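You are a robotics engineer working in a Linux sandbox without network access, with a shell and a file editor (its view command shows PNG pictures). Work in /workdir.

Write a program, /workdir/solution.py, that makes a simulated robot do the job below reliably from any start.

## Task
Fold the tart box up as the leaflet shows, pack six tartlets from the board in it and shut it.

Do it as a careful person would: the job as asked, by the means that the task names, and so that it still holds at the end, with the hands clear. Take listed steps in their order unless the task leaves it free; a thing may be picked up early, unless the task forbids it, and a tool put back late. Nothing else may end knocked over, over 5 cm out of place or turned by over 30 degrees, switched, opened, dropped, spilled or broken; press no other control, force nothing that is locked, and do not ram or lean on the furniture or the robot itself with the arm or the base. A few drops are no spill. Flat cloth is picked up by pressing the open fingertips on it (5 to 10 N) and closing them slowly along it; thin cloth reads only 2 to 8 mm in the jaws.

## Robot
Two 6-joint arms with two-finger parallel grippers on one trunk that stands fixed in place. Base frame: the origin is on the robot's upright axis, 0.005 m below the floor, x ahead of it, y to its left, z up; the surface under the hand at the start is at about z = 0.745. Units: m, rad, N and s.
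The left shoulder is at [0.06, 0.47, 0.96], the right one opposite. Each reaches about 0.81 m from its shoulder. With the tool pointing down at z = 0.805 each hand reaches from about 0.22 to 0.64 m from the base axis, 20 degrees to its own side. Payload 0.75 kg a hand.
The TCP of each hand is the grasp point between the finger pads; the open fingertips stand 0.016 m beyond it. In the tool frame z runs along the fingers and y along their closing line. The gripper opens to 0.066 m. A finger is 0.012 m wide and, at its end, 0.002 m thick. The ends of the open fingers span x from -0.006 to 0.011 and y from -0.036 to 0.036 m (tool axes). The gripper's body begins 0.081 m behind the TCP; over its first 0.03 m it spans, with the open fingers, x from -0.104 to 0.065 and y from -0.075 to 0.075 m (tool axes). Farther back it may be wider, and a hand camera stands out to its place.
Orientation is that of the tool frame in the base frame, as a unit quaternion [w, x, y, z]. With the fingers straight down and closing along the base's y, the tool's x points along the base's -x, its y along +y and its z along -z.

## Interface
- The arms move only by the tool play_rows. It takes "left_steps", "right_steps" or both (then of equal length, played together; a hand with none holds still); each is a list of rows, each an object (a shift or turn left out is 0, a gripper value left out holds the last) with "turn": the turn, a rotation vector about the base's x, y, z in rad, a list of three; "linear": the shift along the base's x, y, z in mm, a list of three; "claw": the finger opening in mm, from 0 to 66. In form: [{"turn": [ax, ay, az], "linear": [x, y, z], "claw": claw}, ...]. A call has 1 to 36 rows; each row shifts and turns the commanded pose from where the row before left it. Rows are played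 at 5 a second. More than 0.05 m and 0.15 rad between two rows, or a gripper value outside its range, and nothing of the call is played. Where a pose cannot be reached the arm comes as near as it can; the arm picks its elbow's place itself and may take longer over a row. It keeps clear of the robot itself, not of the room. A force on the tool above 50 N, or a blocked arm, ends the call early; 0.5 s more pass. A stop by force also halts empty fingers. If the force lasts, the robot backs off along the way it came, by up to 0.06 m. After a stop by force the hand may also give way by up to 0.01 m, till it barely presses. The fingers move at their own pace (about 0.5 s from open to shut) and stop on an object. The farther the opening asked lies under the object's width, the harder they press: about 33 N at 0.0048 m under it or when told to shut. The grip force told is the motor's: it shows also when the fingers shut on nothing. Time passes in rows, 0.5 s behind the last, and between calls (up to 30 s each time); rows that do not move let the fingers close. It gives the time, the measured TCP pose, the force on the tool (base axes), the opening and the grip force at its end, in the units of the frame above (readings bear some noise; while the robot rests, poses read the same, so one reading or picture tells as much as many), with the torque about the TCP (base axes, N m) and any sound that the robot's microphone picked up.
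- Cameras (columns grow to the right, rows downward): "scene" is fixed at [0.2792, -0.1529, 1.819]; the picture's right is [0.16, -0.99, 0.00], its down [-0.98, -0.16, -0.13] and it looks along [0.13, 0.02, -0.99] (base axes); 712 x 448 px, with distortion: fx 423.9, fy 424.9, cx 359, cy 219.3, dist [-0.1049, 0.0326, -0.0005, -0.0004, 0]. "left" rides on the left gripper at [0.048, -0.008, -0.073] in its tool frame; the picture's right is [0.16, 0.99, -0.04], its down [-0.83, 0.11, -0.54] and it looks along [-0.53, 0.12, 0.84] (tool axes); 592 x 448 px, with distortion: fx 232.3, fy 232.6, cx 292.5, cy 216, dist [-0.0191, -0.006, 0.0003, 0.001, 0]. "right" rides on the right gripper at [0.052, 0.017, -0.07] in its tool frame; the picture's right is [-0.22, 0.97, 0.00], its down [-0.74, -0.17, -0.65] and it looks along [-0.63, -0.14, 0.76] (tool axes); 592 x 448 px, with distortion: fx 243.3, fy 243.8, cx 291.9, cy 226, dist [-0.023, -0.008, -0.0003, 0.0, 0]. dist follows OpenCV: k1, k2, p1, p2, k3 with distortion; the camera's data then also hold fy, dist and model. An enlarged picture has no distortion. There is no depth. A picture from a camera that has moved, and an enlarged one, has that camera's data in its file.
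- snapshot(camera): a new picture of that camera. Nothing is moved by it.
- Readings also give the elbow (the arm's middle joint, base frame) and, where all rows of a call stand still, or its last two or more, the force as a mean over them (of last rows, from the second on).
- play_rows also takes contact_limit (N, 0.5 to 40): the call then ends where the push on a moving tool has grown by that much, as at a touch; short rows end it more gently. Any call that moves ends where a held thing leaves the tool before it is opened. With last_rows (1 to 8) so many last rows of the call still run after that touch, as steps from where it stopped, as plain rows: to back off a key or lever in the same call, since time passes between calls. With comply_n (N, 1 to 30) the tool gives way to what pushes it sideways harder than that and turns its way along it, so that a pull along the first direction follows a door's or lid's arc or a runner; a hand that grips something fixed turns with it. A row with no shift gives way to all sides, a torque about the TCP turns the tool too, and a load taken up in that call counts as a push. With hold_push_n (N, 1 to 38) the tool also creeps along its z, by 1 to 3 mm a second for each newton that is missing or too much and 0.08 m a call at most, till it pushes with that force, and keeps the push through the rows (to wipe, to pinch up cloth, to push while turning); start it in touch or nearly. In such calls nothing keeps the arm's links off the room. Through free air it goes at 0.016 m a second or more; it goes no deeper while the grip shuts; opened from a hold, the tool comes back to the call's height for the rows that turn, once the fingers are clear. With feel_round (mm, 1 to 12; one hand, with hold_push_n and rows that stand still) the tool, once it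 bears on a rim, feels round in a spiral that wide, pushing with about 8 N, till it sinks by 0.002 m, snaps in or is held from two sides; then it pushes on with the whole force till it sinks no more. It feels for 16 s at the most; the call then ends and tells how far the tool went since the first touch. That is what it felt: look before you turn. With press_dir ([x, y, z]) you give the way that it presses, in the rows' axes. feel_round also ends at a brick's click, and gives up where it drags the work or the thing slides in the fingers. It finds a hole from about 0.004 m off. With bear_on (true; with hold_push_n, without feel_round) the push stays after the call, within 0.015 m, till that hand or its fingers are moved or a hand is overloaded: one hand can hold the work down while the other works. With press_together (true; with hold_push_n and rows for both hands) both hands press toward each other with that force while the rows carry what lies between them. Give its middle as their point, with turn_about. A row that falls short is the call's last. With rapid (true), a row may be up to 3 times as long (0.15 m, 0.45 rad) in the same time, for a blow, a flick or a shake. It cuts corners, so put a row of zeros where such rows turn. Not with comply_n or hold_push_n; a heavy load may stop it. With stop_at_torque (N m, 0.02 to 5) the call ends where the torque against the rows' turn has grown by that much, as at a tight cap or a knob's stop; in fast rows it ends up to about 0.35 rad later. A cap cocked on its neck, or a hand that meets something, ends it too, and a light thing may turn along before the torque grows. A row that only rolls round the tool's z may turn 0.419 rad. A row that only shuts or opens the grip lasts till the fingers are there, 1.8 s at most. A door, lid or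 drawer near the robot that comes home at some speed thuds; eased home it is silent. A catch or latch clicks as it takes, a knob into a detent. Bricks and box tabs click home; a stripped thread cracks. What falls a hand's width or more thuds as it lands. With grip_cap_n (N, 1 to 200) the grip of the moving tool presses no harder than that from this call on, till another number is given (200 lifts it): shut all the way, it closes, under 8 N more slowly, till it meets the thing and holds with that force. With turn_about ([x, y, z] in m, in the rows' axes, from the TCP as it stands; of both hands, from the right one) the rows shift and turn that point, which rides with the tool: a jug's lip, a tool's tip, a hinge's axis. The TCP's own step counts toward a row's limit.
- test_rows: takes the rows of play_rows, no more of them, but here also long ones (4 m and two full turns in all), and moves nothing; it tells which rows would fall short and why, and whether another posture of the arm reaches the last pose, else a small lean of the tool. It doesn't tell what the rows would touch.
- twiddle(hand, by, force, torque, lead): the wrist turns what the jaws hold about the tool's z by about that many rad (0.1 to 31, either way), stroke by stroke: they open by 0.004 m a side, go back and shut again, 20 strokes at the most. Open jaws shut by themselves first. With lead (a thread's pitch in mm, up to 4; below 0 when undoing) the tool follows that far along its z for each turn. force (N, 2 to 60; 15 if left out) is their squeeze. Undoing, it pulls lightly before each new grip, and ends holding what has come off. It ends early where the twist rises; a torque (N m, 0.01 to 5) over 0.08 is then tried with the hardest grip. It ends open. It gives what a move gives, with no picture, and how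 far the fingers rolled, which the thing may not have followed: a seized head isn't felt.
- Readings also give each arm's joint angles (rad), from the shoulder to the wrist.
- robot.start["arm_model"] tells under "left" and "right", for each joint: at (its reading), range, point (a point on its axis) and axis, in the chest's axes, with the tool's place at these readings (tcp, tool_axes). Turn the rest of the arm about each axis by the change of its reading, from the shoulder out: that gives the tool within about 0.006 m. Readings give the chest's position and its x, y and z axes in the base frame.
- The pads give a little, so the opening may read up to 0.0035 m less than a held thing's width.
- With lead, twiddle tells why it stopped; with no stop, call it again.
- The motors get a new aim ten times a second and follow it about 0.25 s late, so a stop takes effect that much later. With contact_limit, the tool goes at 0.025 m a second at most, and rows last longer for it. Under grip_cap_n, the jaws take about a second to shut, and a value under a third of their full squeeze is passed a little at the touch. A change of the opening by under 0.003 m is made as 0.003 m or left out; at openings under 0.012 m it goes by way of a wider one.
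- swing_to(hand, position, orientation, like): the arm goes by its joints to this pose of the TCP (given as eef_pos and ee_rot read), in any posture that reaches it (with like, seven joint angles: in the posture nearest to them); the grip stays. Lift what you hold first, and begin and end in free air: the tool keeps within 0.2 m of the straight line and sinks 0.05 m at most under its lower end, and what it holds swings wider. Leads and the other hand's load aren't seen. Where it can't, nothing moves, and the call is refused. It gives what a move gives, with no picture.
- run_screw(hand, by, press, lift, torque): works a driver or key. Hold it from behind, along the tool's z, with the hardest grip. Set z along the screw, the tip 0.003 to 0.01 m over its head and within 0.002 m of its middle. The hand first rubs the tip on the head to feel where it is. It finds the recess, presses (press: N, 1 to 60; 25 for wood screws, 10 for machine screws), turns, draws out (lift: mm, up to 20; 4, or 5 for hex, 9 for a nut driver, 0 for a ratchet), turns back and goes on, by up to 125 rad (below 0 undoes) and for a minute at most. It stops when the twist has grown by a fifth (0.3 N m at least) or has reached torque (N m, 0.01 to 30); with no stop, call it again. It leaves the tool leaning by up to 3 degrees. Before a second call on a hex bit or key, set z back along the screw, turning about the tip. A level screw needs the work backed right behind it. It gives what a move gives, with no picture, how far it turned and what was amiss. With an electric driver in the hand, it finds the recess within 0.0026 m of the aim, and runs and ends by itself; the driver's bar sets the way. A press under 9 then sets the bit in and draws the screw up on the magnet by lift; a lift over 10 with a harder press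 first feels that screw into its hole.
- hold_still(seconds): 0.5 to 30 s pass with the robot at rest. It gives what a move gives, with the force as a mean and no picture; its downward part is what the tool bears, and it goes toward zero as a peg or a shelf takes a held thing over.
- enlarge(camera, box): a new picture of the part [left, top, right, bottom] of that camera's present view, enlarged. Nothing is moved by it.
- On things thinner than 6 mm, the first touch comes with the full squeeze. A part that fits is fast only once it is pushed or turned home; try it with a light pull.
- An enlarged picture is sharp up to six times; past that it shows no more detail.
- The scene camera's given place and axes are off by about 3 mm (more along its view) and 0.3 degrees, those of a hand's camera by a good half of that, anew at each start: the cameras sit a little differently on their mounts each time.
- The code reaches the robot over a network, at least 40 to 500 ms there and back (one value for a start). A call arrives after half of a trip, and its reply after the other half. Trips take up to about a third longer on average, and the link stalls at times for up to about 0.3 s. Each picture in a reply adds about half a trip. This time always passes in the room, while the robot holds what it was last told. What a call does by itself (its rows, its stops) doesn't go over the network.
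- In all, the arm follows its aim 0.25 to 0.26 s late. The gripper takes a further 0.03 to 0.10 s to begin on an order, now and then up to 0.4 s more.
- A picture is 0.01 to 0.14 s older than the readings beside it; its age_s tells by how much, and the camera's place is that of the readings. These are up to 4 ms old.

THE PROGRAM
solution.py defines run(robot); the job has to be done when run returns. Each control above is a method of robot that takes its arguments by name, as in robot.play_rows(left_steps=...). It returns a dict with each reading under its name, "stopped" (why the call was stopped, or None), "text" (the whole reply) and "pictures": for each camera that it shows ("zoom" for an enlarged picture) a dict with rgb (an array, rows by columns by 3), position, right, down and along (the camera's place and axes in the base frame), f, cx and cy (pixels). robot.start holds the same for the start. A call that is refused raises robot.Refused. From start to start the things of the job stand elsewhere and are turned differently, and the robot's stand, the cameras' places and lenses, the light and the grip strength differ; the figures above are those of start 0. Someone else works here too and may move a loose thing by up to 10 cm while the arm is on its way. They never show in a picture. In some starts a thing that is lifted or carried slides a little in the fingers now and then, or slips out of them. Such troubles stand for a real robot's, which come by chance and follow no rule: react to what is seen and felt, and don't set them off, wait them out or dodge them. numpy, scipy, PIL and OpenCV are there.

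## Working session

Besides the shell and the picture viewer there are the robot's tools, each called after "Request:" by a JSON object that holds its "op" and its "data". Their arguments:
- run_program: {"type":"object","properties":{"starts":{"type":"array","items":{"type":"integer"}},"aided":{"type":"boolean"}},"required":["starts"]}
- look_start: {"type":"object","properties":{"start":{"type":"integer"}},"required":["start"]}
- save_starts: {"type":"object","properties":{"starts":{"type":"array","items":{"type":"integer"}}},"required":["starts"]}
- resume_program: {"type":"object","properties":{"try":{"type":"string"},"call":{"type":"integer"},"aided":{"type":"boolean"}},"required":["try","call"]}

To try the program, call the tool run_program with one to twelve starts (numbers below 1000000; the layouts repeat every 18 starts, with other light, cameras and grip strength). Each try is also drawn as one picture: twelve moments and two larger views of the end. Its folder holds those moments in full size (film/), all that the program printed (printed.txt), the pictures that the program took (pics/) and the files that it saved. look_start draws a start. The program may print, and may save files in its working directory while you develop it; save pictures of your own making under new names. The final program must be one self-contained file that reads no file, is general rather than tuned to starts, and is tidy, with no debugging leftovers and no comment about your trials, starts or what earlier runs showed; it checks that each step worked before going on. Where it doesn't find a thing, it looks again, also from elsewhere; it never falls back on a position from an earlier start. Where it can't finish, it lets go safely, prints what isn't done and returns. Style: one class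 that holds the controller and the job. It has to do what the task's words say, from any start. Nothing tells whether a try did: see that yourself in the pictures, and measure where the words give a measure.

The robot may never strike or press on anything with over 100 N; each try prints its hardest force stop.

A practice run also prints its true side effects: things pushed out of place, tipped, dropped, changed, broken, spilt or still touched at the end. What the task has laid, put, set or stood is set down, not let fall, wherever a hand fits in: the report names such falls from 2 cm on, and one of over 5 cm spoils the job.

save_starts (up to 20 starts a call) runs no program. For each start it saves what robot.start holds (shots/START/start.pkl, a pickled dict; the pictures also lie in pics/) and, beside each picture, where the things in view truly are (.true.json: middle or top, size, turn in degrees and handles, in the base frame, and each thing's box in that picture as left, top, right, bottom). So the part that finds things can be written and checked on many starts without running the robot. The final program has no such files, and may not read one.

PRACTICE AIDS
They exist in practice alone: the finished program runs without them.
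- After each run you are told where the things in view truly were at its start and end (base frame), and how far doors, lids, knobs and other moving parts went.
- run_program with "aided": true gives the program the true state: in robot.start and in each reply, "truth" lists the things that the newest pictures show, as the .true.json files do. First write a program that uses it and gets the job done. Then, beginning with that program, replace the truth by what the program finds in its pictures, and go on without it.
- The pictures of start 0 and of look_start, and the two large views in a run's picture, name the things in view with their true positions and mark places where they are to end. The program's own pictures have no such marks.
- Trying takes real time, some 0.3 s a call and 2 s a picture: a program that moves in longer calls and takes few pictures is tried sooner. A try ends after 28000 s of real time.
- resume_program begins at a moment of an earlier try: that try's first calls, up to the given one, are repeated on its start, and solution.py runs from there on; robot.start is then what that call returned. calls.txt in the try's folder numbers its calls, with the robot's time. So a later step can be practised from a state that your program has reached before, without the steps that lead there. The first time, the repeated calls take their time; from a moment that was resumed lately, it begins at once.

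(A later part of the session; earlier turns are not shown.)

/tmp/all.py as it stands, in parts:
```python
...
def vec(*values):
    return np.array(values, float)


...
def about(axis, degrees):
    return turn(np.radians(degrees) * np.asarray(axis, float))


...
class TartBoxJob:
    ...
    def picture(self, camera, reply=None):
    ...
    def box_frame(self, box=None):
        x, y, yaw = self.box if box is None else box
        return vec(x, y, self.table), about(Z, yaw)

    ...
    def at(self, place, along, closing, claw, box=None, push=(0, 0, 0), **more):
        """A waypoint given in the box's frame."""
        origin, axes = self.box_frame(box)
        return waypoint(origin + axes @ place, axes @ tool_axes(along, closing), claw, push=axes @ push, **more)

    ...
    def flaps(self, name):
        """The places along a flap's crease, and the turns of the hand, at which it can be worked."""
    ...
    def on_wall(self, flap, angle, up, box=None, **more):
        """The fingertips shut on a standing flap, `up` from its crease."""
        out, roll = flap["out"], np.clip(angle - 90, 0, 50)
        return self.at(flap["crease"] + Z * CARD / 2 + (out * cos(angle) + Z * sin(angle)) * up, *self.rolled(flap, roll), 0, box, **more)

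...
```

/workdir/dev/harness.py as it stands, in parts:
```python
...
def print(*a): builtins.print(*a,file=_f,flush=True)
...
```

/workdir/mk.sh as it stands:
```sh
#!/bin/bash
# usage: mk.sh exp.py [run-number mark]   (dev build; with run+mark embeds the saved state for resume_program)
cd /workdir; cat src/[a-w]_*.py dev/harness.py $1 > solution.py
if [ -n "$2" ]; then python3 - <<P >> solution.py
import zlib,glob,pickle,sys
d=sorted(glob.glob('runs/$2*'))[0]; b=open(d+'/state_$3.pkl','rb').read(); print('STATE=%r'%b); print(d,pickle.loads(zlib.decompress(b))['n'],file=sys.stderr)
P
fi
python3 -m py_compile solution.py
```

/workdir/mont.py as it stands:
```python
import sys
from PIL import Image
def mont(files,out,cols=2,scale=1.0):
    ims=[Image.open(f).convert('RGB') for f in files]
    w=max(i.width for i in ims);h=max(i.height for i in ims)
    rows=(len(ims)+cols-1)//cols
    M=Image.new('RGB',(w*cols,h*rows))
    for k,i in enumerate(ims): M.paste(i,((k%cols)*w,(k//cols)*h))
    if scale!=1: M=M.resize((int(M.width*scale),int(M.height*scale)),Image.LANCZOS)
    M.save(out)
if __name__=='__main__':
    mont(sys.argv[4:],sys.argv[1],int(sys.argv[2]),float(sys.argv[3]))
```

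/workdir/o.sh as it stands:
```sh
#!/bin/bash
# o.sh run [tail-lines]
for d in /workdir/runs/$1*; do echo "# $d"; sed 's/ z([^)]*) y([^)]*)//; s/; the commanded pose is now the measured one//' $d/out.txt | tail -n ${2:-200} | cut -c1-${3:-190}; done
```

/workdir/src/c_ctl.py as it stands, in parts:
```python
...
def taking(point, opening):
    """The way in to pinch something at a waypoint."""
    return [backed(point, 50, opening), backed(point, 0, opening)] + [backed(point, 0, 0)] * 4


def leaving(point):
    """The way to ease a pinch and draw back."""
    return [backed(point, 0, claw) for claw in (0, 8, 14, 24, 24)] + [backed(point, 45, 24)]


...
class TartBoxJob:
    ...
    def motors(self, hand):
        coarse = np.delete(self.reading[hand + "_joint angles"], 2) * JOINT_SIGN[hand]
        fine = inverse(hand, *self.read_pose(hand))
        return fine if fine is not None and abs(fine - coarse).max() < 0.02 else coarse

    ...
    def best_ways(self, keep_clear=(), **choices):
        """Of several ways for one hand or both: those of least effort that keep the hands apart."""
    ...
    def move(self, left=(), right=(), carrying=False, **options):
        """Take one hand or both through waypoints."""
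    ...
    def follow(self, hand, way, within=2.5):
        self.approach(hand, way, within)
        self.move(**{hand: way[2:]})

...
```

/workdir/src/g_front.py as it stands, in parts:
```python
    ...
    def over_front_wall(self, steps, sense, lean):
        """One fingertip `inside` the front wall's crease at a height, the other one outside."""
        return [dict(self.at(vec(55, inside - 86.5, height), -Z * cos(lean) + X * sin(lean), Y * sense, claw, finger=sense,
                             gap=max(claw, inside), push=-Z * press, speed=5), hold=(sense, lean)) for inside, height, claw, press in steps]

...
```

View /tmp/m.png

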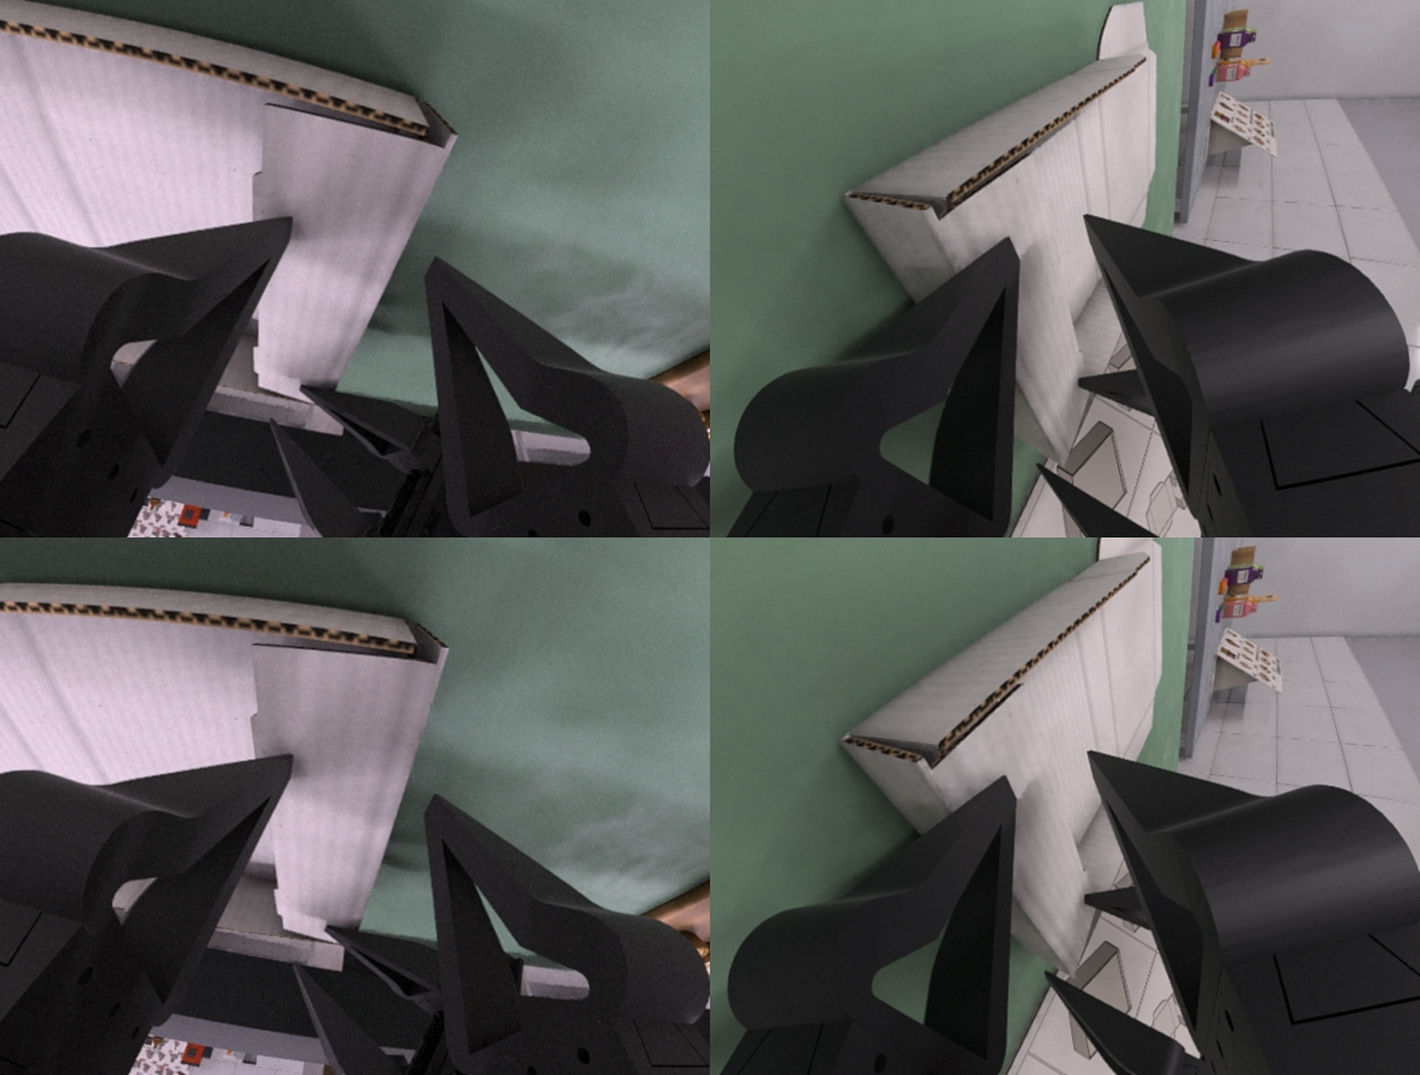

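```bash
cd /workdir && cat > dev/x2.py <<'E'
def exp(g):
    SPLIT.update(exp=1)
    way=g.best_ways(left=[taking(g.on_wall(f,90,28),36)+[g.on_wall(f,90,28,push=-Z*15)] for f in g.flaps("left side") if f["crease"][1]>20 and not f["skew"]])
    g.follow('left',way)
    c,B=g.box_frame(); R=g.wanted['right'][1]; al=R[:,2]@B; cl=R[:,1]@B
    P=lambda x,s,z,claw=28,push=0,rot=np.eye(3):g.at(vec(x,s-86.5,z),rot@al,rot@cl,claw,finger=-1,push=-Z*push,speed=4)
    def test(claw=28,rot=np.eye(3)): g.move(right=[P(-68,27,50,claw,5,rot),P(-68,27,62,claw,0,rot),P(-68,27,50,claw,5,rot)])
    test(); test(40); test(14); test(28,about(X,-15)); test(28,about(Z,15)); test(28,about(Y,15)); test(28,about(Y,-15))
E
./mk.sh dev/x2.py 078_start1 S1
```

```text
runs/078_start1 136
```

Request:
{"op": "resume_program", "data": {"try": "078_start1", "call": 136, "aided": true}}

```text
start 1: the program ran to its end; ended at 368 s after 13 calls; force stops 0; side effects: tart box inner is still touched; tart box left side is still touched; picture: runs/079_start1/film.png
truly, at the start (base frame, m): tart box middle [0.391, 0.235, 0.742], turned 10.0 degrees; tartlet middle [0.488, -0.198, 0.763], turned -54.0 degrees; tart box inside top [0.391, 0.237, 0.743], turned 10.0 degrees; tartlet middle [0.394, -0.262, 0.763], turned 91.0 degrees; tartlet middle [0.463, -0.292, 0.763], turned -55.0 degrees; tartlet middle [0.383, -0.202, 0.763], turned 24.0 degrees; tartlet middle [0.312, -0.253, 0.763], turned -78.0 degrees; tartlet middle [0.317, -0.185, 0.763], turned 72.0 degrees; tart box inner wall middle [0.419, 0.074, 0.742], turned to 0.0 degrees (shut 90.0, open 0.0); tart box wall top middle [0.415, 0.1, 0.742], turned to -0.0 degrees (shut 90.0, open 0.0); tart box left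 front ear middle [0.292, 0.104, 0.742], turned to -0.0 degrees (shut 90.0, open 0.0); tart box front wall middle [0.41, 0.126, 0.742], turned to -0.0 degrees (shut 90.0, open 0.0); tart box left side middle [0.273, 0.215, 0.742], turned to 0.0 degrees (shut 90.0, open 0.0); tart box right front ear middle [0.529, 0.145, 0.742], turned to -0.0 degrees (shut 90.0, open 0.0); board middle [0.388, -0.228, 0.746], turned 83.0 degrees; tart box right side middle [0.51, 0.256, 0.742], turned to 0.0 degrees (shut 90.0, open 0.0)
truly, at the end (base frame, m): tart box middle [0.393, 0.233, 0.742], turned -1.0 degrees; tartlet middle [0.488, -0.198, 0.763], turned -54.0 degrees; tart box inside top [0.393, 0.235, 0.743], turned -1.0 degrees; tartlet middle [0.394, -0.262, 0.763], turned 91.0 degrees; tartlet middle [0.463, -0.292, 0.763], turned -55.0 degrees; tartlet middle [0.383, -0.202, 0.763], turned 24.0 degrees; tartlet middle [0.312, -0.253, 0.763], turned -78.0 degrees; tartlet middle [0.317, -0.185, 0.763], turned 72.0 degrees; tart box left front ear middle [0.324, 0.151, 0.766], turned to 89.4 degrees (shut 90.0, open 0.0); tart box left side middle [0.297, 0.235, 0.765], turned to 89.6 degrees (shut 90.0, open 0.0); tart box left back ear middle [0.298, 0.345, 0.765], turned to -1.1 degrees (shut 90.0, open 0.0); tart box inner wall middle [0.392, 0.169, 0.788], turned to 8.1 degrees (shut 90.0, open 0.0); tart box wall top middle [0.392, 0.142, 0.788], turned to 94.2 degrees (shut 90.0, open 0.0); tart box front wall middle [0.392, 0.143, 0.765], turned to 80.1 degrees (shut 90.0, open 0.0); tart box back wall middle [0.395, 0.344, 0.742], turned to 0.0 degrees (shut 90.0, open 0.0); tart box right front ear middle [0.459, 0.15, 0.766], turned to 90.5 degrees (shut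 90.0, open 0.0)
truly, parts that move: tart box inner wall turns from 90 (shut) to 0 (open) degrees: 0 at the start, -0.5 to 12 on the way, 8.1 at the end; tart box wall top turns from 90 (shut) to 0 (open) degrees: -0 at the start, -0.9 to 94.2 on the way, 94.2 at the end; tart box left front ear turns from 90 (shut) to 0 (open) degrees: -0 at the start, -0 to 100.3 on the way, 89.4 at the end; tart box front wall turns from 90 (shut) to 0 (open) degrees: -0 at the start, -3.7 to 91 on the way, 80.1 at the end; tart box left side turns from 90 (shut) to 0 (open) degrees: 0 at the start, 0 to 91.6 on the way, 89.6 at the end; tart box right front ear turns from 90 (shut) to 0 (open) degrees: -0 at the start, -1.1 to 148.6 on the way, 90.5 at the end; tart box right side turns from 90 (shut) to 0 (open) degrees: 0 at the start, 0 to 91.7 on the way, 91.7 at the end; tart box lid flap turns from 90 (shut) to 0 (open) degrees: 0 at the start, 0 to 0 on the way, 0 at the end
```

```bash
cd /workdir && ./o.sh 079 30 200
```

```text
# /workdir/runs/079_start1
139 exp: L(-97.5 44.9 27.8) F(1 -0 1) g1.9/30 rF(-1 -4 10) box=(-2 2 1) rs=92
140 exp: L(-97.5 44.9 27.8) F(0 -0 0) g1.9/30 rF(-1 -5 11) 
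141 exp: L(-97.5 44.9 27.8) F(1 -0 1) g1.9/30 rF(-1 -5 10) 
142 exp: L(-97.5 44.9 27.8) F(1 -0 1) g1.9/30 rF(-2 -4 10) 
143 exp: L(-97.7 44.7 27.5) F(2 -3 16) g1.9/30 rF(-2 -4 9) 
144 test: R(-67.4 -58.7 50.7)(-69.3 -42.1 74.4) F(-2 -3 10) g27.0/0 iw=7 wt=88 fw=87 rfe=103
145 test: R(-67.4 -58.4 49.3)(-70.2 -34.7 82.9) F(-2 -5 8) g39.3/0 wt=92 fw=86 rfe=96
146 test: R(-69.3 -59.2 49.7)(-70.4 -50.2 62.5) F(-3 -4 9) g13.7/0 iw=9 wt=93 fw=81 rfe=90
147 test: R(-68.4 -57.0 50.6)(-70.4 -35.0 69.3) F(-1 -1 6) g27.0/0 wt=90 fw=82 ls=90 rfe=89
148 test: R(-69.2 -58.2 49.8)(-75.4 -42.6 73.5) F(-4 -8 7) g27.0/0 box=(-2 1 1) iw=8 wt=94 fw=80
149 test: R(-69.0 -57.9 50.2)(-64.8 -41.3 73.6) F(-3 -6 8) g27.0/0 rfe=90
TROUBLE the right arm can't reach there ['run', 'exp', 'test', 'move', 'move1', 'move', 'path']
== mark end 149 t=368
```

```bash
cd /workdir && cat > dev/x2.py <<'E'
def exp(g):
    SPLIT.update(test=1)
    way=g.best_ways(left=[taking(g.on_wall(f,90,28),36)+[g.on_wall(f,90,28,push=-Z*15)] for f in g.flaps("left side") if f["crease"][1]>20 and not f["skew"]])
    g.follow('left',way)
    c,B=g.box_frame(); R=g.wanted['right'][1]; al=R[:,2]@B; cl=R[:,1]@B
    P=lambda x,s,z,claw=28,push=0,rot=np.eye(3):g.at(vec(x,s-86.5,z),rot@al,rot@cl,claw,finger=-1,push=-Z*push,speed=4)
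    def test(w): g.move(right=w)
    test([P(-68,27,50,28,5),P(-56,27,50,28,5),P(-68,27,50,28,5),P(-68,24,62),P(-56,24,62),P(-68,24,62),P(-68,16,74),P(-68,5,82),P(-68,-10,88),P(-68,-25,90)])
E
./mk.sh dev/x2.py 078_start1 S1
```

```text
runs/078_start1 136
```

Request:
{"op": "resume_program", "data": {"try": "078_start1", "call": 136, "aided": true}}

```text
start 1: the program ran to its end; ended at 362 s after 13 calls; force stops 0; side effects: tart box left side is still touched; picture: runs/080_start1/film.png
truly, at the start (base frame, m): tart box middle [0.391, 0.235, 0.742], turned 10.0 degrees; tartlet middle [0.488, -0.198, 0.763], turned -54.0 degrees; tart box inside top [0.391, 0.237, 0.743], turned 10.0 degrees; tartlet middle [0.394, -0.262, 0.763], turned 91.0 degrees; tartlet middle [0.463, -0.292, 0.763], turned -55.0 degrees; tartlet middle [0.383, -0.202, 0.763], turned 24.0 degrees; tartlet middle [0.312, -0.253, 0.763], turned -78.0 degrees; tartlet middle [0.317, -0.185, 0.763], turned 72.0 degrees; tart box inner wall middle [0.419, 0.074, 0.742], turned to 0.0 degrees (shut 90.0, open 0.0); tart box wall top middle [0.415, 0.1, 0.742], turned to -0.0 degrees (shut 90.0, open 0.0); tart box left front ear middle [0.292, 0.104, 0.742], turned to -0.0 degrees (shut 90.0, open 0.0); tart box front wall middle [0.41, 0.126, 0.742], turned to -0.0 degrees (shut 90.0, open 0.0); tart box left side middle [0.273, 0.215, 0.742], turned to 0.0 degrees (shut 90.0, open 0.0); tart box right front ear middle [0.529, 0.145, 0.742], turned to -0.0 degrees (shut 90.0, open 0.0); board middle [0.388, -0.228, 0.746], turned 83.0 degrees; tart box right side middle [0.51, 0.256, 0.742], turned to 0.0 degrees (shut 90.0, open 0.0)
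truly, at the end (base frame, m): tart box middle [0.394, 0.234, 0.742], turned -1.0 degrees; tartlet middle [0.488, -0.198, 0.763], turned -54.0 degrees; tart box inside top [0.394, 0.236, 0.743], turned -1.0 degrees; tartlet middle [0.394, -0.262, 0.763], turned 91.0 degrees; tartlet middle [0.463, -0.292, 0.763], turned -55.0 degrees; tartlet middle [0.383, -0.202, 0.763], turned 24.0 degrees; tartlet middle [0.312, -0.253, 0.763], turned -78.0 degrees; tartlet middle [0.317, -0.185, 0.763], turned 72.0 degrees; tart box left side middle [0.297, 0.235, 0.765], turned to 89.2 degrees (shut 90.0, open 0.0); tart box left back ear middle [0.298, 0.345, 0.765], turned to -1.1 degrees (shut 90.0, open 0.0); tart box inner wall middle [0.393, 0.124, 0.807], turned to 1.5 degrees (shut 90.0, open 0.0); tart box left front ear middle [0.325, 0.15, 0.766], turned to 86.5 degrees (shut 90.0, open 0.0); tart box wall top middle [0.393, 0.118, 0.781], turned to 52.2 degrees (shut 90.0, open 0.0); tart box front wall middle [0.393, 0.132, 0.76], turned to 49.9 degrees (shut 90.0, open 0.0); tart box back wall middle [0.395, 0.344, 0.742], turned to 0.0 degrees (shut 90.0, open 0.0); tart box left lid wing middle [0.286, 0.454, 0.742], turned to 0.0 degrees (shut 90.0, open 0.0)
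truly, parts that move: tart box inner wall turns from 90 (shut) to 0 (open) degrees: 0 at the start, 0 to 10.3 on the way, 1.5 at the end; tart box wall top turns from 90 (shut) to 0 (open) degrees: -0 at the start, -0 to 90.1 on the way, 52.2 at the end; tart box left front ear turns from 90 (shut) to 0 (open) degrees: -0 at the start, -0 to 90.5 on the way, 86.5 at the end; tart box front wall turns from 90 (shut) to 0 (open) degrees: -0 at the start, -0 to 89.5 on the way, 49.9 at the end; tart box left side turns from 90 (shut) to 0 (open) degrees: 0 at the start, 0 to 89.2 on the way, 89.2 at the end; tart box right front ear turns from 90 (shut) to 0 (open) degrees: -0 at the start, -0 to -0 on the way, -0 at the end; tart box right side turns from 90 (shut) to 0 (open) degrees: 0 at the start, 0 to 91.7 on the way, 91.7 at the end; tart box left back ear turns from 90 (shut) to 0 (open) degrees: -1.1 at the start, -1.1 to -1.1 on the way, -1.1 at the end
```

```bash
cd /workdir && ./o.sh 080 30 200
```

```text
# /workdir/runs/080_start1
139 exp: L(-97.4 44.7 27.5) F(3 -1 16) g1.9/30 rs=92
140 test: lF(2 -1 16) R(-66.9 -58.2 48.1)(-68.9 -41.2 72.2) F(-1 -1 6) g27.6/0 iw=8 fw=89
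141 test: lF(3 -1 15) R(-66.0 -57.0 47.7)(-68.0 -40.0 71.6) F(-7 -11 10) g27.4/0 box=(-1 2 1) fw=90
142 test: lF(2 -1 17) R(-66.0 -59.6 49.1)(-68.1 -42.8 72.9) F(4 6 1) g27.2/0 wt=90 lfe=89 fw=86
143 test: lF(1 0 17) R(-66.0 -63.1 60.9)(-67.8 -46.0 85.1) F(2 4 -4) g27.7/0 iw=5 wt=72 fw=84
144 test: lF(2 -2 17) R(-61.7 -59.4 64.5)(-63.9 -42.4 88.8) F(-5 -8 4) g27.7/0 iw=4 wt=69
145 test: lF(2 -1 17) R(-61.5 -62.8 65.0)(-63.4 -45.9 89.4) F(5 7 -2) g27.7/0 wt=71 fw=81
146 test: lF(2 -1 18) R(-65.3 -70.8 71.6)(-67.3 -53.5 95.9) F(5 6 -4) g27.9/0 iw=3 wt=64 lfe=88 fw=74
147 test: lF(3 -1 18) R(-67.7 -80.8 78.3)(-69.7 -63.5 102.6) F(4 7 -5) g27.9/1 wt=60 fw=66
148 test: lF(3 -0 17) R(-68.3 -96.6 84.8)(-70.3 -79.4 109.2) F(4 8 -5) g27.9/0 iw=2 wt=55 lfe=87 fw=55
149 test: lF(2 -1 16) R(-67.8 -111.3 87.2)(-69.8 -93.9 111.5) F(4 8 -4) g27.9/0 wt=52 lfe=86 fw=50
== mark end 149 t=362
```

```bash
cd /workdir && ./o.sh 075 30 150; cat > dev/x2.py <<'E'
def exp(g):
    SPLIT.update(test=1)
    take = [(37, 110, 54, 0), (37, 58, 54, 0), (37, 49, 54, 4), (37, 42, 54, 4)]
    way = g.best_ways(left=[g.over_front_wall(take, sense, lean) for sense in (1, -1) for lean in (-8, 0, 8)])
    print(way[0]['hold'],g.motors('right'))
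    g.follow("left", way, within=2)
    c,B=g.box_frame(); R=g.wanted['right'][1]; al=R[:,2]@B; cl=R[:,1]@B
    P=lambda x,s,z,claw=28,push=0,rot=np.eye(3):g.at(vec(x,s-86.5,z),rot@al,rot@cl,claw,finger=-1,push=-Z*push,speed=4)
    def test(w): g.move(right=w)
    for z in (50,54,58,64): test([P(-68,27,z)]); print(g.motors('right').round(2).tolist(),g.reading['right_torque'])
    g.picture('left'); g.picture('right')
E
./mk.sh dev/x2.py 078_start1 S1
```

```text
# /workdir/runs/075_start1
135 seat_far_ear: L(97.9 46.1 74.8) F(2 -0 -4) g23.8/0 iw=3 wt=96 fw=85 ls=90 rs=90
plan 64 10
137 lock_front_wall: L(53.1 -50.0 47.9)(52.8 -106.1 47.9) F(0 -0 20) g54.1/1 rF(-0 0 15) wt=97
138 lock_front_wall: lF(2 -2 8) R(-70.2 -141.8 105.7) F(4 7 -3) g27.9/0 box=(-18 -37 28) iw=18 wt=93 lfe=90 fw=86
140 lock_front_wall: L(53.6 -57.9 25.2)(53.5 -92.0 25.3) F(-1 0 7) g32.1/2 box=(15 -2 1) iw=42 wt=97 fw=88
  !! ['stopped in row 5 (left hand): the held thing left the tool']
143 lock_front_wall: L(57.1 -65.9 15.1)(57.3 -91.5 15.2) F(-6 5 9) g23.6/4 box=(18 -0 -0) iw=61 fw=89
144 lock_front_wall: L(57.5 -65.8 13.7)(57.6 -91.6 14.0) F(-3 4 10) g23.8/5 
145 lock_front_wall: L(59.6 -74.0 21.1)(59.7 -92.1 21.2) F(-1 -0 1) g16.1/30 box=(20 -2 -0)tilt2 iw=90 wt=78 ls=88 rs=88 bw=2
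146 lock_front_wall: L(60.1 -74.7 21.1)(60.2 -92.5 21.2) F(1 -1 2) g15.8/30 box=(20 -3 -0)tilt2 iw=91
147 lock_front_wall: L(57.7 -77.5 17.1)(57.8 -87.7 17.1) F(-2 1 -0) g8.2/29 box=(18 2 -0) iw=109 wt=71 fw=90 bw=0
148 lock_front_wall: L(57.7 -77.5 17.1)(57.8 -87.7 17.1) F(-1 1 -1) g8.2/29 
149 lock_front_wall: L(58.3 -78.0 13.8)(58.4 -88.4 13.8) F(1 -0 27) g8.4/28 iw=108 wt=73
150 lock_front_wall: L(58.4 -78.0 13.5)(58.4 -88.4 13.5) F(3 -1 26) g8.4/28 iw=105 wt=75
151 lock_front_wall: L(58.2 -77.7 13.8)(58.3 -88.1 13.9) F(-2 2 15) g8.4/29 iw=104 wt=76 ls=89 rs=89
152 lock_front_wall: L(58.8 -75.2 12.1)(58.9 -91.5 12.2) F(0 0 2) g14.3/0 iw=102 ls=88 rs=88
153 lock_front_wall: L(62.8 -70.1 55.2)(62.8 -96.4 55.1) F(1 -0 -4) g24.3/0 
155 look (17 1 -0) fw~88 371/23 box=0 rlw=1
== mark front 155 t=390
== mark end 155 t=390runs/078_start1 136
```

Request:
{"op": "resume_program", "data": {"try": "078_start1", "call": 136, "aided": true}}

```text
start 1: the program ran to its end; ended at 355 s after 9 calls; force stops 0; side effects: tart box inner is still touched; picture: runs/081_start1/film.png
truly, at the start (base frame, m): tart box middle [0.391, 0.235, 0.742], turned 10.0 degrees; tartlet middle [0.488, -0.198, 0.763], turned -54.0 degrees; tart box inside top [0.391, 0.237, 0.743], turned 10.0 degrees; tartlet middle [0.394, -0.262, 0.763], turned 91.0 degrees; tartlet middle [0.463, -0.292, 0.763], turned -55.0 degrees; tartlet middle [0.383, -0.202, 0.763], turned 24.0 degrees; tartlet middle [0.312, -0.253, 0.763], turned -78.0 degrees; tartlet middle [0.317, -0.185, 0.763], turned 72.0 degrees; tart box inner wall middle [0.419, 0.074, 0.742], turned to 0.0 degrees (shut 90.0, open 0.0); tart box wall top middle [0.415, 0.1, 0.742], turned to -0.0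 degrees (shut 90.0, open 0.0); tart box left front ear middle [0.292, 0.104, 0.742], turned to -0.0 degrees (shut 90.0, open 0.0); tart box front wall middle [0.41, 0.126, 0.742], turned to -0.0 degrees (shut 90.0, open 0.0); tart box left side middle [0.273, 0.215, 0.742], turned to 0.0 degrees (shut 90.0, open 0.0); tart box right front ear middle [0.529, 0.145, 0.742], turned to -0.0 degrees (shut 90.0, open 0.0); board middle [0.388, -0.228, 0.746], turned 83.0 degrees; tart box right side middle [0.51, 0.256, 0.742], turned to 0.0 degrees (shut 90.0, open 0.0)
truly, at the end (base frame, m): tart box middle [0.393, 0.229, 0.742], turned 0.0 degrees; tartlet middle [0.488, -0.198, 0.763], turned -54.0 degrees; tart box inside top [0.393, 0.231, 0.744], turned 0.0 degrees; tartlet middle [0.394, -0.262, 0.763], turned 91.0 degrees; tartlet middle [0.463, -0.292, 0.763], turned -55.0 degrees; tartlet middle [0.383, -0.202, 0.763], turned 24.0 degrees; tartlet middle [0.312, -0.253, 0.763], turned -78.0 degrees; tartlet middle [0.317, -0.185, 0.763], turned 72.0 degrees; tart box left front ear middle [0.326, 0.145, 0.767], turned to 89.5 degrees (shut 90.0, open 0.0); tart box wall top middle [0.393, 0.144, 0.79], turned to 88.6 degrees (shut 90.0, open 0.0); tart box inner wall middle [0.393, 0.17, 0.787], turned to 11.4 degrees (shut 90.0, open 0.0); tart box front wall middle [0.393, 0.141, 0.766], turned to 88.0 degrees (shut 90.0, open 0.0); tart box left side middle [0.296, 0.229, 0.767], turned to 89.0 degrees (shut 90.0, open 0.0); tart box right side middle [0.489, 0.229, 0.765], turned to 91.7 degrees (shut 90.0, open 0.0); tart box left back ear middle [0.296, 0.339, 0.766], turned to -1.1 degrees (shut 90.0, open 0.0); tart box right back ear middle [0.49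, 0.338, 0.765], turned to -1.1 degrees (shut 90.0, open 0.0)
truly, parts that move: tart box inner wall turns from 90 (shut) to 0 (open) degrees: 0 at the start, 0 to 11.4 on the way, 11.4 at the end; tart box wall top turns from 90 (shut) to 0 (open) degrees: -0 at the start, -0 to 89 on the way, 88.6 at the end; tart box left front ear turns from 90 (shut) to 0 (open) degrees: -0 at the start, -0 to 89.6 on the way, 89.5 at the end; tart box front wall turns from 90 (shut) to 0 (open) degrees: -0 at the start, -0 to 88.2 on the way, 88 at the end; tart box left side turns from 90 (shut) to 0 (open) degrees: 0 at the start, 0 to 89 on the way, 89 at the end; tart box right front ear turns from 90 (shut) to 0 (open) degrees: -0 at the start, -0 to -0 on the way, -0 at the end; tart box right side turns from 90 (shut) to 0 (open) degrees: 0 at the start, 0 to 91.7 on the way, 91.7 at the end; tart box left back ear turns from 90 (shut) to 0 (open) degrees: -1.1 at the start, -1.1 to -1.1 on the way, -1.1 at the end
```

```bash
cd /workdir && ./o.sh 081 30 200
```

```text
# /workdir/runs/081_start1
plan 63 0
(1, -8) [ 1.1  1.   1.2  1.3  0.3 -0. ]
139 exp: L(53.4 -49.0 47.6)(53.3 -105.0 47.5) F(-5 1 16) g54.0/0 rs=92
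140 test: lF(-6 3 17) R(-65.9 -59.1 47.5)(-68.0 -41.7 72.2) F(0 -1 0) g28.3/2 iw=11
[1.09, 0.97, 1.15, 1.3, 0.3, -0.05] [-0.05, -0.08, -0.14]
141 test: lF(-4 2 17) R(-65.9 -59.9 47.6)(-68.1 -42.6 71.9) F(5 6 -8) g27.9/1 
[1.09, 0.96, 1.16, 1.28, 0.3, -0.04] [0.08, -0.15, -0.04]
142 test: lF(-5 2 17) R(-65.9 -61.5 47.8)(-68.0 -44.0 72.1) F(7 11 -9) g28.1/1 
[1.09, 0.96, 1.16, 1.27, 0.3, -0.02] [0.05, -0.1, 0.09]
143 test: lF(-6 3 18) R(-65.8 -63.9 48.7)(-67.8 -46.1 72.8) F(7 11 -11) g28.1/1 box=(-2 -3 2)
[1.09, 0.95, 1.17, 1.23, 0.3, 0.02] [0.09, -0.18, 0.07]
== mark end 145 t=355
```

```bash
cd /workdir && ./o.sh 055 40 150 | head -16; ./o.sh 052 40 150 | head -12; python3 mont.py /tmp/m.png 2 1.2 runs/081_start1/pics/*_left.png runs/081_start1/pics/*_right.png; ls runs/081_start1/film
```

```text
# /workdir/runs/055_start12
160 exp: L(53.2 -83.5 12.0) F(-3 3 16) g8.3/24 box=(-2 0 0) wt=72 iw=108
161 exp: L(53.3 -83.6 11.6) F(-2 1 24) g8.3/24 wt=74 iw=107
162 exp: R(-70.6 -78.7 59.1) F(-0 -0 2) g0.0/25 ls=89 wt=79 iw=101 rs=89
  !! ['heard: click, click']
163 exp: R(-69.7 -79.3 60.6) F(-4 -9 -1) g0.0/26 wt=80 iw=100
164 exp: R(-67.7 -79.7 59.4) F(6 13 -3) g0.0/26 
165 exp: R(-68.7 -79.2 54.6) F(1 2 4) g0.0/26 
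166 exp: R(-69.0 -78.6 54.2) F(1 2 14) g0.0/26 
167 exp: R(-69.2 -78.4 54.0) F(0 1 21) g0.0/25 wt=83 iw=98
168 exp: R(-69.5 -78.6 53.8) F(-1 -2 30) g0.0/25 wt=85 iw=96
169 exp: R(-68.5 -80.0 87.1) F(1 2 -3) g0.0/25 wt=87 iw=94
171 exp: L(50.2 -81.9 12.5) F(7 -4 -4) g30.4/0 box=(-5 1 0) fw=89 wt=86 iw=93
172 rise: L(51.7 -83.9 91.8) F(2 -1 -4) g30.4/0 
== mark front 173 t=397
== mark end 173 t=397
# /workdir/runs/052_start12
142 lock_front_wall: L(55.2 -48.3 58.9)(55.2 -91.9 59.1) F(-1 0 3) g41.6/0 box=(0 0 0) ls=90 iw=6 rfe=105 rs=92
143 lock_front_wall: L(53.9 -48.1 49.1)(53.8 -86.6 49.2) F(1 -1 14) g36.5/0 
144 lock_front_wall: L(54.1 -49.4 47.6)(54.1 -87.9 47.8) F(-3 2 19) g36.5/0 wt=94
145 lock_front_wall: L(54.3 -53.4 47.0)(54.3 -88.0 47.4) F(-11 9 25) g32.6/0 rfe=104
146 lock_front_wall: L(54.9 -59.4 46.9)(54.7 -88.9 47.3) F(-13 11 28) g27.5/0 fw=88
147 lock_front_wall: L(55.5 -65.5 46.5)(55.2 -89.3 46.9) F(-19 16 34) g21.8/0 box=(1 -0 0) wt=95 rfe=103
148 lock_front_wall: L(57.1 -70.7 46.9)(56.9 -90.6 47.2) F(-15 13 34) g17.9/4 
149 lock_front_wall: L(60.4 -85.7 49.0)(60.4 -87.7 49.0) F(-12 10 30) g0.0/26 wt=96 iw=5 rfe=102
== mark S2 149 t=363
150 rise: R(-70.4 -86.1 97.5) F(5 10 -5) g27.8/0 lfe=82 ls=76 fw=64 wt=78 iw=2 rfe=82 rs=78
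152 exp: L(59.1 -111.5 49.6) F(2 -6 22) g29.1/0 box=(1 1 0) lfe=96 fw=76 wt=76 iw=0 rfe=94
00_345s.png
01_345s.png
02_345s.png
03_345s.png
04_345s.png
05_345s.png
06_345s.png
07_345s.png
08_345s.png
09_355s.png
10_355s.png
11_355s.png
```

View /workdir/runs/081_start1/film.png

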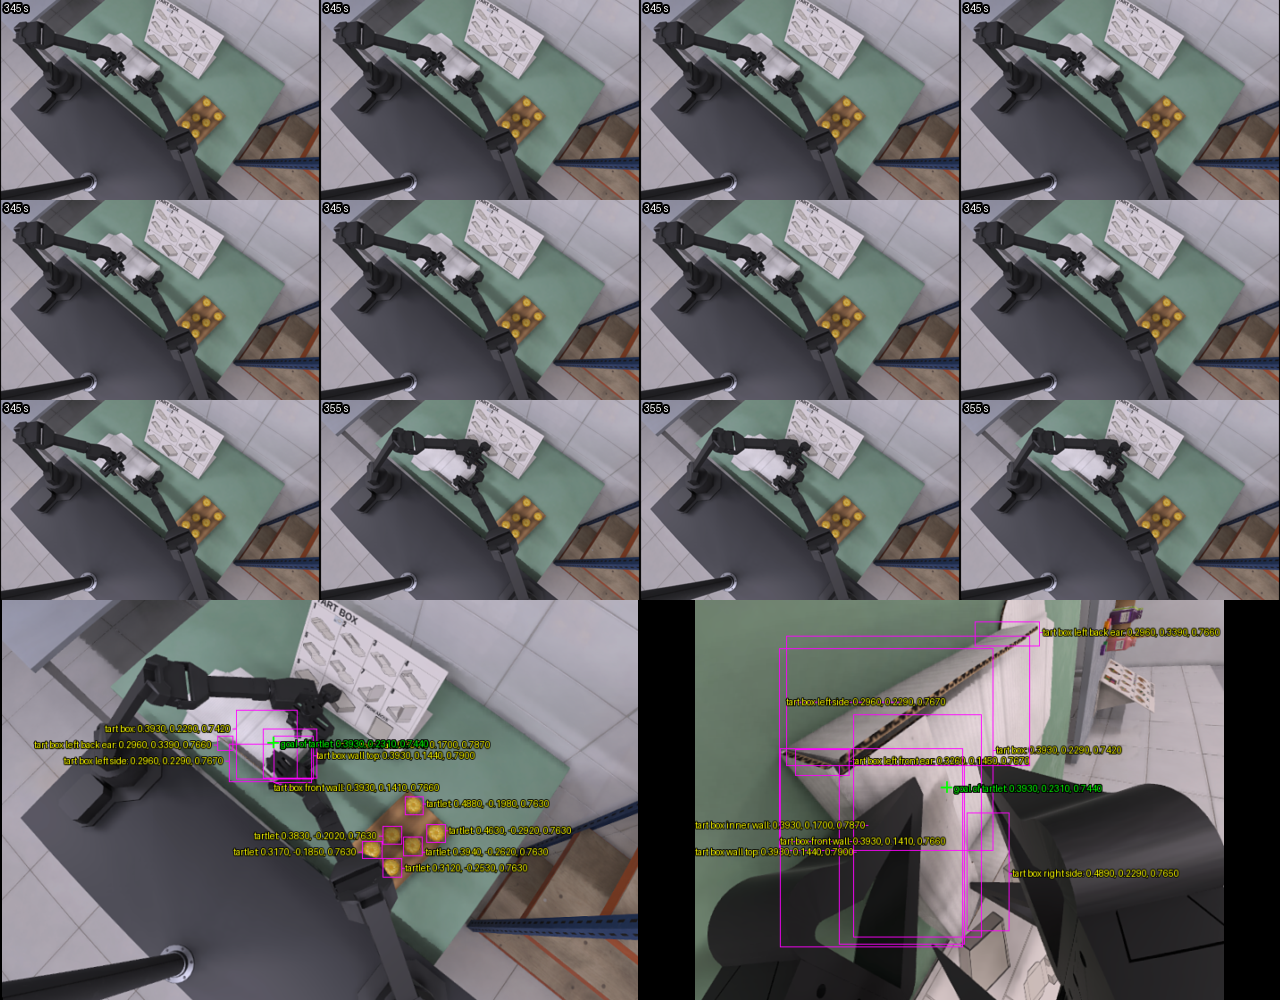

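```bash
cd /workdir && ./o.sh 053 40 150 | head -14; ./o.sh 054 40 150 | head -14; sed -n '/^def exp/,/^STATE=b/p' runs/054_start12/solution.py | cut -c1-200 | head -20
```

```text
# /workdir/runs/053_start12
142 lock_front_wall: L(53.5 -49.0 58.6)(53.5 -100.6 59.0) F(0 -0 4) g49.6/0 box=(0 0 0) ls=90 iw=6 rs=92
143 lock_front_wall: L(50.8 -47.8 44.5)(50.3 -99.7 44.2) F(1 -1 10) g49.9/0 
144 lock_front_wall: L(50.8 -48.2 43.9)(50.5 -97.6 43.5) F(-4 5 19) g47.4/2 wt=94 iw=7
145 lock_front_wall: L(51.1 -48.5 43.4)(50.9 -90.8 42.9) F(-6 4 29) g40.3/3 
146 lock_front_wall: L(51.3 -49.0 42.7)(51.2 -89.3 42.4) F(-7 4 33) g38.4/33 iw=8
147 lock_front_wall: L(51.5 -50.5 42.6)(51.5 -89.6 42.2) F(-15 14 32) g37.1/28 fw=88 iw=9
148 lock_front_wall: L(55.4 -70.0 26.9)(55.4 -89.6 26.9) F(-4 5 11) g17.6/5 fw=89 wt=97 iw=61 rs=90
149 lock_front_wall: L(55.6 -70.4 26.5)(55.5 -89.0 26.5) F(-7 8 13) g16.6/33 iw=62
== mark S2 149 t=365
150 rise: R(-72.0 -86.1 97.2) F(5 9 -5) g27.8/0 box=(-3 -7 1) wt=96 iw=63
152 exp: L(54.6 -83.8 21.7) F(-1 1 4) g30.4/0 box=(-3 -9 1) ls=89 fw=88 wt=92 iw=56 rs=89
153 rise: L(50.5 -84.3 99.8) F(0 -1 -4) g29.1/0 box=(-3 -6 1) lfe=82 ls=76 fw=50 wt=56 iw=36 rs=78
== mark front 153 t=375
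# /workdir/runs/054_start12
150 rise: R(-71.9 -85.9 97.2) F(5 8 -5) g27.8/0 box=(-3 -7 1) wt=96 iw=63
151 rise: R(-75.3 -110.4 154.7) F(5 9 -3) g27.8/0 
153 exp: L(54.6 -90.5 12.8)(54.7 -61.9 12.5) F(-0 -1 6) g26.6/3 box=(-1 -1 0) iw=60
154 exp: L(54.4 -88.1 12.1)(54.5 -65.9 12.0) F(-5 3 5) g20.2/28 box=(-1 1 0) ls=89 wt=88 iw=74 rs=89
156 exp: L(54.0 -88.2 12.2)(54.1 -69.9 12.2) F(-4 3 4) g16.3/24 box=(-1 1 -1) ls=88 wt=78 iw=91 rs=88
157 exp: L(53.9 -87.2 16.1)(53.9 -76.9 16.1) F(1 -1 -3) g8.3/24 box=(-1 1 0)tilt1 fw=90 wt=71 iw=109
== mark S3 159 t=377
== mark end 159 t=377
def exp(g):
    g.sync(); g.rise('right',20,30); g.rise('right',40,30); g.picture('right'); g.sync()
    tcp,ax=g.wanted['left']; sense=np.sign(ax[1,1]); al=ax[:,2]@g.box_frame()[1]
    P=lambda z,gap,claw=None,**k: g.at(vec(55,-89,z),al,Y*sense,gap if claw is None else claw,finger=-sense,gap=gap,speed=4,**k)
    g.move([P(26,20),P(20,23),P(14,26),P(10,27)]); g.move([P(10,24,0)]*4); g.picture('right'); g.move([P(12,16,0)]*4);g.move([P(16,12,0)]*4); g.picture('right'); g.picture('left'); g.mark('S3')
STATE=b'\x80\x04\x95~\x1d\x00\x00\x00\x00\x00\x00}\x94(\x8c\x06errors\x94}\x94(\x8c\x04left\x94\x8c\x16numpy._core.multiarray\x94\x8c\x0c_reconstruct\x94\x93\x94\x8c\x05numpy\x94\x8c\x07ndarray\x94\x9
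```

```bash
cd /workdir && cat > dev/x2.py <<'E'
def exp(g):
    SPLIT.update(test=1)
    way=g.best_ways(left=[taking(g.on_wall(f,90,28),36)+[g.on_wall(f,90,28,push=-Z*25)] for f in g.flaps("left side") if f["crease"][1]>20 and not f["skew"]])
    g.follow('left',way)
    c,B=g.box_frame(); R=g.wanted['right'][1]; al=R[:,2]@B; cl=R[:,1]@B
    P=lambda x,s,z,claw=28,push=(0,0,0),rot=np.eye(3):g.at(vec(x,s-86.5,z),rot@al,rot@cl,claw,finger=-1,push=push,speed=4)
    def test(w): g.move(right=w)
    test([P(-68,27,50,28,(f,-f/2,-5)) for f in (3,6,0,-3,0)])
    g.move(leaving(way[-1]))
    take = [(37, 110, 54, 0), (37, 58, 54, 0), (37, 49, 54, 4), (37, 42, 54, 4)]
    way = g.best_ways(left=[g.over_front_wall(take, sense, lean) for sense in (1, -1) for lean in (-8, 0, 8)])
    g.follow("left", way, within=2)
    test([P(-68,27,56),P(-68,27,56,44),P(-68,27,56,20),P(-68,27,56,0),P(-68,27,56,0)]+[P(-68,27,56,0,rot=about(X,-a)) for a in (6,12,17)])
E
./mk.sh dev/x2.py 078_start1 S1
```

```text
runs/078_start1 136
```

Request:
{"op": "resume_program", "data": {"try": "078_start1", "call": 136, "aided": true}}

```text
start 1: the program ran to its end; ended at 371 s after 19 calls; force stops 0; side effects: tart box inner is still touched; picture: runs/082_start1/film.png
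truly, at the start (base frame, m): tart box middle [0.391, 0.235, 0.742], turned 10.0 degrees; tartlet middle [0.488, -0.198, 0.763], turned -54.0 degrees; tart box inside top [0.391, 0.237, 0.743], turned 10.0 degrees; tartlet middle [0.394, -0.262, 0.763], turned 91.0 degrees; tartlet middle [0.463, -0.292, 0.763], turned -55.0 degrees; tartlet middle [0.383, -0.202, 0.763], turned 24.0 degrees; tartlet middle [0.312, -0.253, 0.763], turned -78.0 degrees; tartlet middle [0.317, -0.185, 0.763], turned 72.0 degrees; tart box inner wall middle [0.419, 0.074, 0.742], turned to 0.0 degrees (shut 90.0, open 0.0); tart box wall top middle [0.415, 0.1, 0.742], turned to -0.0 degrees (shut 90.0, open 0.0); tart box left front ear middle [0.292, 0.104, 0.742], turned to -0.0 degrees (shut 90.0, open 0.0); tart box front wall middle [0.41, 0.126, 0.742], turned to -0.0 degrees (shut 90.0, open 0.0); tart box left side middle [0.273, 0.215, 0.742], turned to 0.0 degrees (shut 90.0, open 0.0); tart box right front ear middle [0.529, 0.145, 0.742], turned to -0.0 degrees (shut 90.0, open 0.0); board middle [0.388, -0.228, 0.746], turned 83.0 degrees; tart box right side middle [0.51, 0.256, 0.742], turned to 0.0 degrees (shut 90.0, open 0.0)
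truly, at the end (base frame, m): tart box middle [0.394, 0.23, 0.743], turned 0.0 degrees; tartlet middle [0.488, -0.198, 0.763], turned -54.0 degrees; tart box inside top [0.394, 0.232, 0.745], turned 0.0 degrees; tartlet middle [0.394, -0.262, 0.763], turned 91.0 degrees; tartlet middle [0.463, -0.292, 0.763], turned -55.0 degrees; tartlet middle [0.383, -0.202, 0.763], turned 24.0 degrees; tartlet middle [0.312, -0.253, 0.763], turned -78.0 degrees; tartlet middle [0.317, -0.185, 0.763], turned 72.0 degrees; tart box left front ear middle [0.327, 0.147, 0.768], turned to 90.2 degrees (shut 90.0, open 0.0); tart box wall top middle [0.395, 0.147, 0.79], turned to 88.6 degrees (shut 90.0, open 0.0); tart box inner wall middle [0.395, 0.173, 0.787], turned to 10.3 degrees (shut 90.0, open 0.0); tart box front wall middle [0.395, 0.144, 0.767], turned to 89.3 degrees (shut 90.0, open 0.0); tart box left side middle [0.297, 0.23, 0.768], turned to 89.1 degrees (shut 90.0, open 0.0); tart box right side middle [0.49, 0.231, 0.765], turned to 91.7 degrees (shut 90.0, open 0.0); tart box left back ear middle [0.297, 0.34, 0.768], turned to -1.1 degrees (shut 90.0, open 0.0); tart box right back ear middle [0.49, 0.34, 0.765], turned to -1.1 degrees (shut 90.0, open 0.0)
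truly, parts that move: tart box inner wall turns from 90 (shut) to 0 (open) degrees: 0 at the start, 0 to 10.3 on the way, 10.3 at the end; tart box wall top turns from 90 (shut) to 0 (open) degrees: -0 at the start, -0 to 89.3 on the way, 88.6 at the end; tart box left front ear turns from 90 (shut) to 0 (open) degrees: -0 at the start, -0 to 90.9 on the way, 90.2 at the end; tart box front wall turns from 90 (shut) to 0 (open) degrees: -0 at the start, -0 to 89.6 on the way, 89.3 at the end; tart box left side turns from 90 (shut) to 0 (open) degrees: 0 at the start, 0 to 89.1 on the way, 89.1 at the end; tart box right front ear turns from 90 (shut) to 0 (open) degrees: -0 at the start, -0 to -0 on the way, -0 at the end; tart box right side turns from 90 (shut) to 0 (open) degrees: 0 at the start, 0 to 91.7 on the way, 91.7 at the end; tart box left back ear turns from 90 (shut) to 0 (open) degrees: -1.1 at the start, -1.1 to -1.1 on the way, -1.1 at the end
```

```bash
cd /workdir && ./o.sh 082 30 200
```

```text
# /workdir/runs/082_start1
139 exp: L(-97.4 44.4 27.5) F(1 -3 24) g1.9/30 rs=92
140 test: lF(2 -3 24) R(-66.7 -58.2 47.7)(-68.7 -41.6 71.2) F(-4 -3 8) g26.8/0 iw=9
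141 test: lF(1 -3 25) R(-66.6 -58.4 47.7)(-68.5 -41.8 71.2) F(-6 -3 8) g26.8/0 
142 test: lF(2 -1 26) R(-66.7 -58.3 47.6)(-68.6 -41.4 71.5) F(-4 -7 8) g27.4/0 
143 test: lF(1 -0 29) R(-66.8 -58.0 47.9)(-68.9 -41.1 71.8) F(2 -4 6) g27.4/0 box=(-1 2 1) fw=89
144 test: lF(1 -0 28) R(-66.8 -57.9 47.8)(-68.8 -40.8 72.0) F(-0 -1 7) g27.6/0 box=(-2 2 1) iw=8
145 exp: L(-95.0 43.3 75.2) F(0 1 -4) g23.8/0 lfe=91 fw=90
plan 63 1
147 exp: L(53.6 -50.3 48.2)(53.6 -106.4 48.2) F(-2 1 16) g54.1/0 
148 test: lF(-1 -1 18) R(-66.9 -59.8 47.7)(-69.0 -42.2 72.0) F(7 8 -10) g28.1/0 box=(-2 0 2) iw=9
149 test: lF(0 -1 17) R(-66.3 -62.2 48.1)(-69.3 -34.9 85.6) F(-0 -3 -5) g44.5/2 box=(-3 -1 2) iw=10 lfe=90 fw=89
150 test: lF(-1 -3 15) R(-65.4 -61.4 50.0)(-66.9 -48.6 67.6) F(6 10 -8) g19.8/1 box=(-2 -1 2)tilt1
151 test: lF(-1 -1 15) R(-64.4 -61.7 50.2)(-64.5 -60.5 51.8) F(4 7 -0) g0.0/24 box=0tilt1
152 test: lF(-0 -1 16) R(-64.7 -62.2 49.5)(-64.8 -61.0 51.1) F(3 6 -0) g0.0/24 
153 test: lF(-1 -1 15) R(-64.6 -63.3 49.0)(-64.7 -61.9 50.5) F(-4 -10 0) g0.0/24 box=(-1 -2 2)tilt1
154 test: lF(-0 -2 16) R(-64.3 -62.8 48.9)(-64.4 -61.3 50.2) F(-4 -10 0) g0.0/23 
155 test: lF(-0 -1 16) R(-64.3 -62.8 48.8)(-64.4 -61.3 50.0) F(-4 -11 -0) g0.0/24 
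== mark end 155 t=371
```

```bash
cd /workdir && cat > dev/x2.py <<'E'
def exp(g):
    SPLIT.update(test=1)
    way=g.best_ways(left=[taking(g.on_wall(f,90,28),36)+[g.on_wall(f,90,28,push=-Z*25)] for f in g.flaps("left side") if f["crease"][1]>20 and not f["skew"]])
    g.follow('left',way)
    c,B=g.box_frame(); R=g.wanted['right'][1]; al=R[:,2]@B; cl=R[:,1]@B
    P=lambda x,s,z,claw=28,push=(0,0,0),rot=np.eye(3):g.at(vec(x,s-86.5,z),rot@al,rot@cl,claw,finger=-1,push=push,speed=4)
    def test(w): g.move(right=w)
    test([P(-68,24,62),P(-60,30,70),P(-68,32,70),P(-68,35,60,28,(0,1,-4)),P(-68,33,50,28,(0,1,-6))])
    g.move(leaving(way[-1]))
    take = [(37, 110, 54, 0), (37, 58, 54, 0), (37, 49, 54, 4), (37, 42, 54, 4)]
    way = g.best_ways(left=[g.over_front_wall(take, sense, lean) for sense in (1, -1) for lean in (-8, 0, 8)])
    g.follow("left", way, within=2)
    test([P(-68,33,56),P(-68,33,64)])
E
./mk.sh dev/x2.py 078_start1 S1
```

```text
runs/078_start1 136
```

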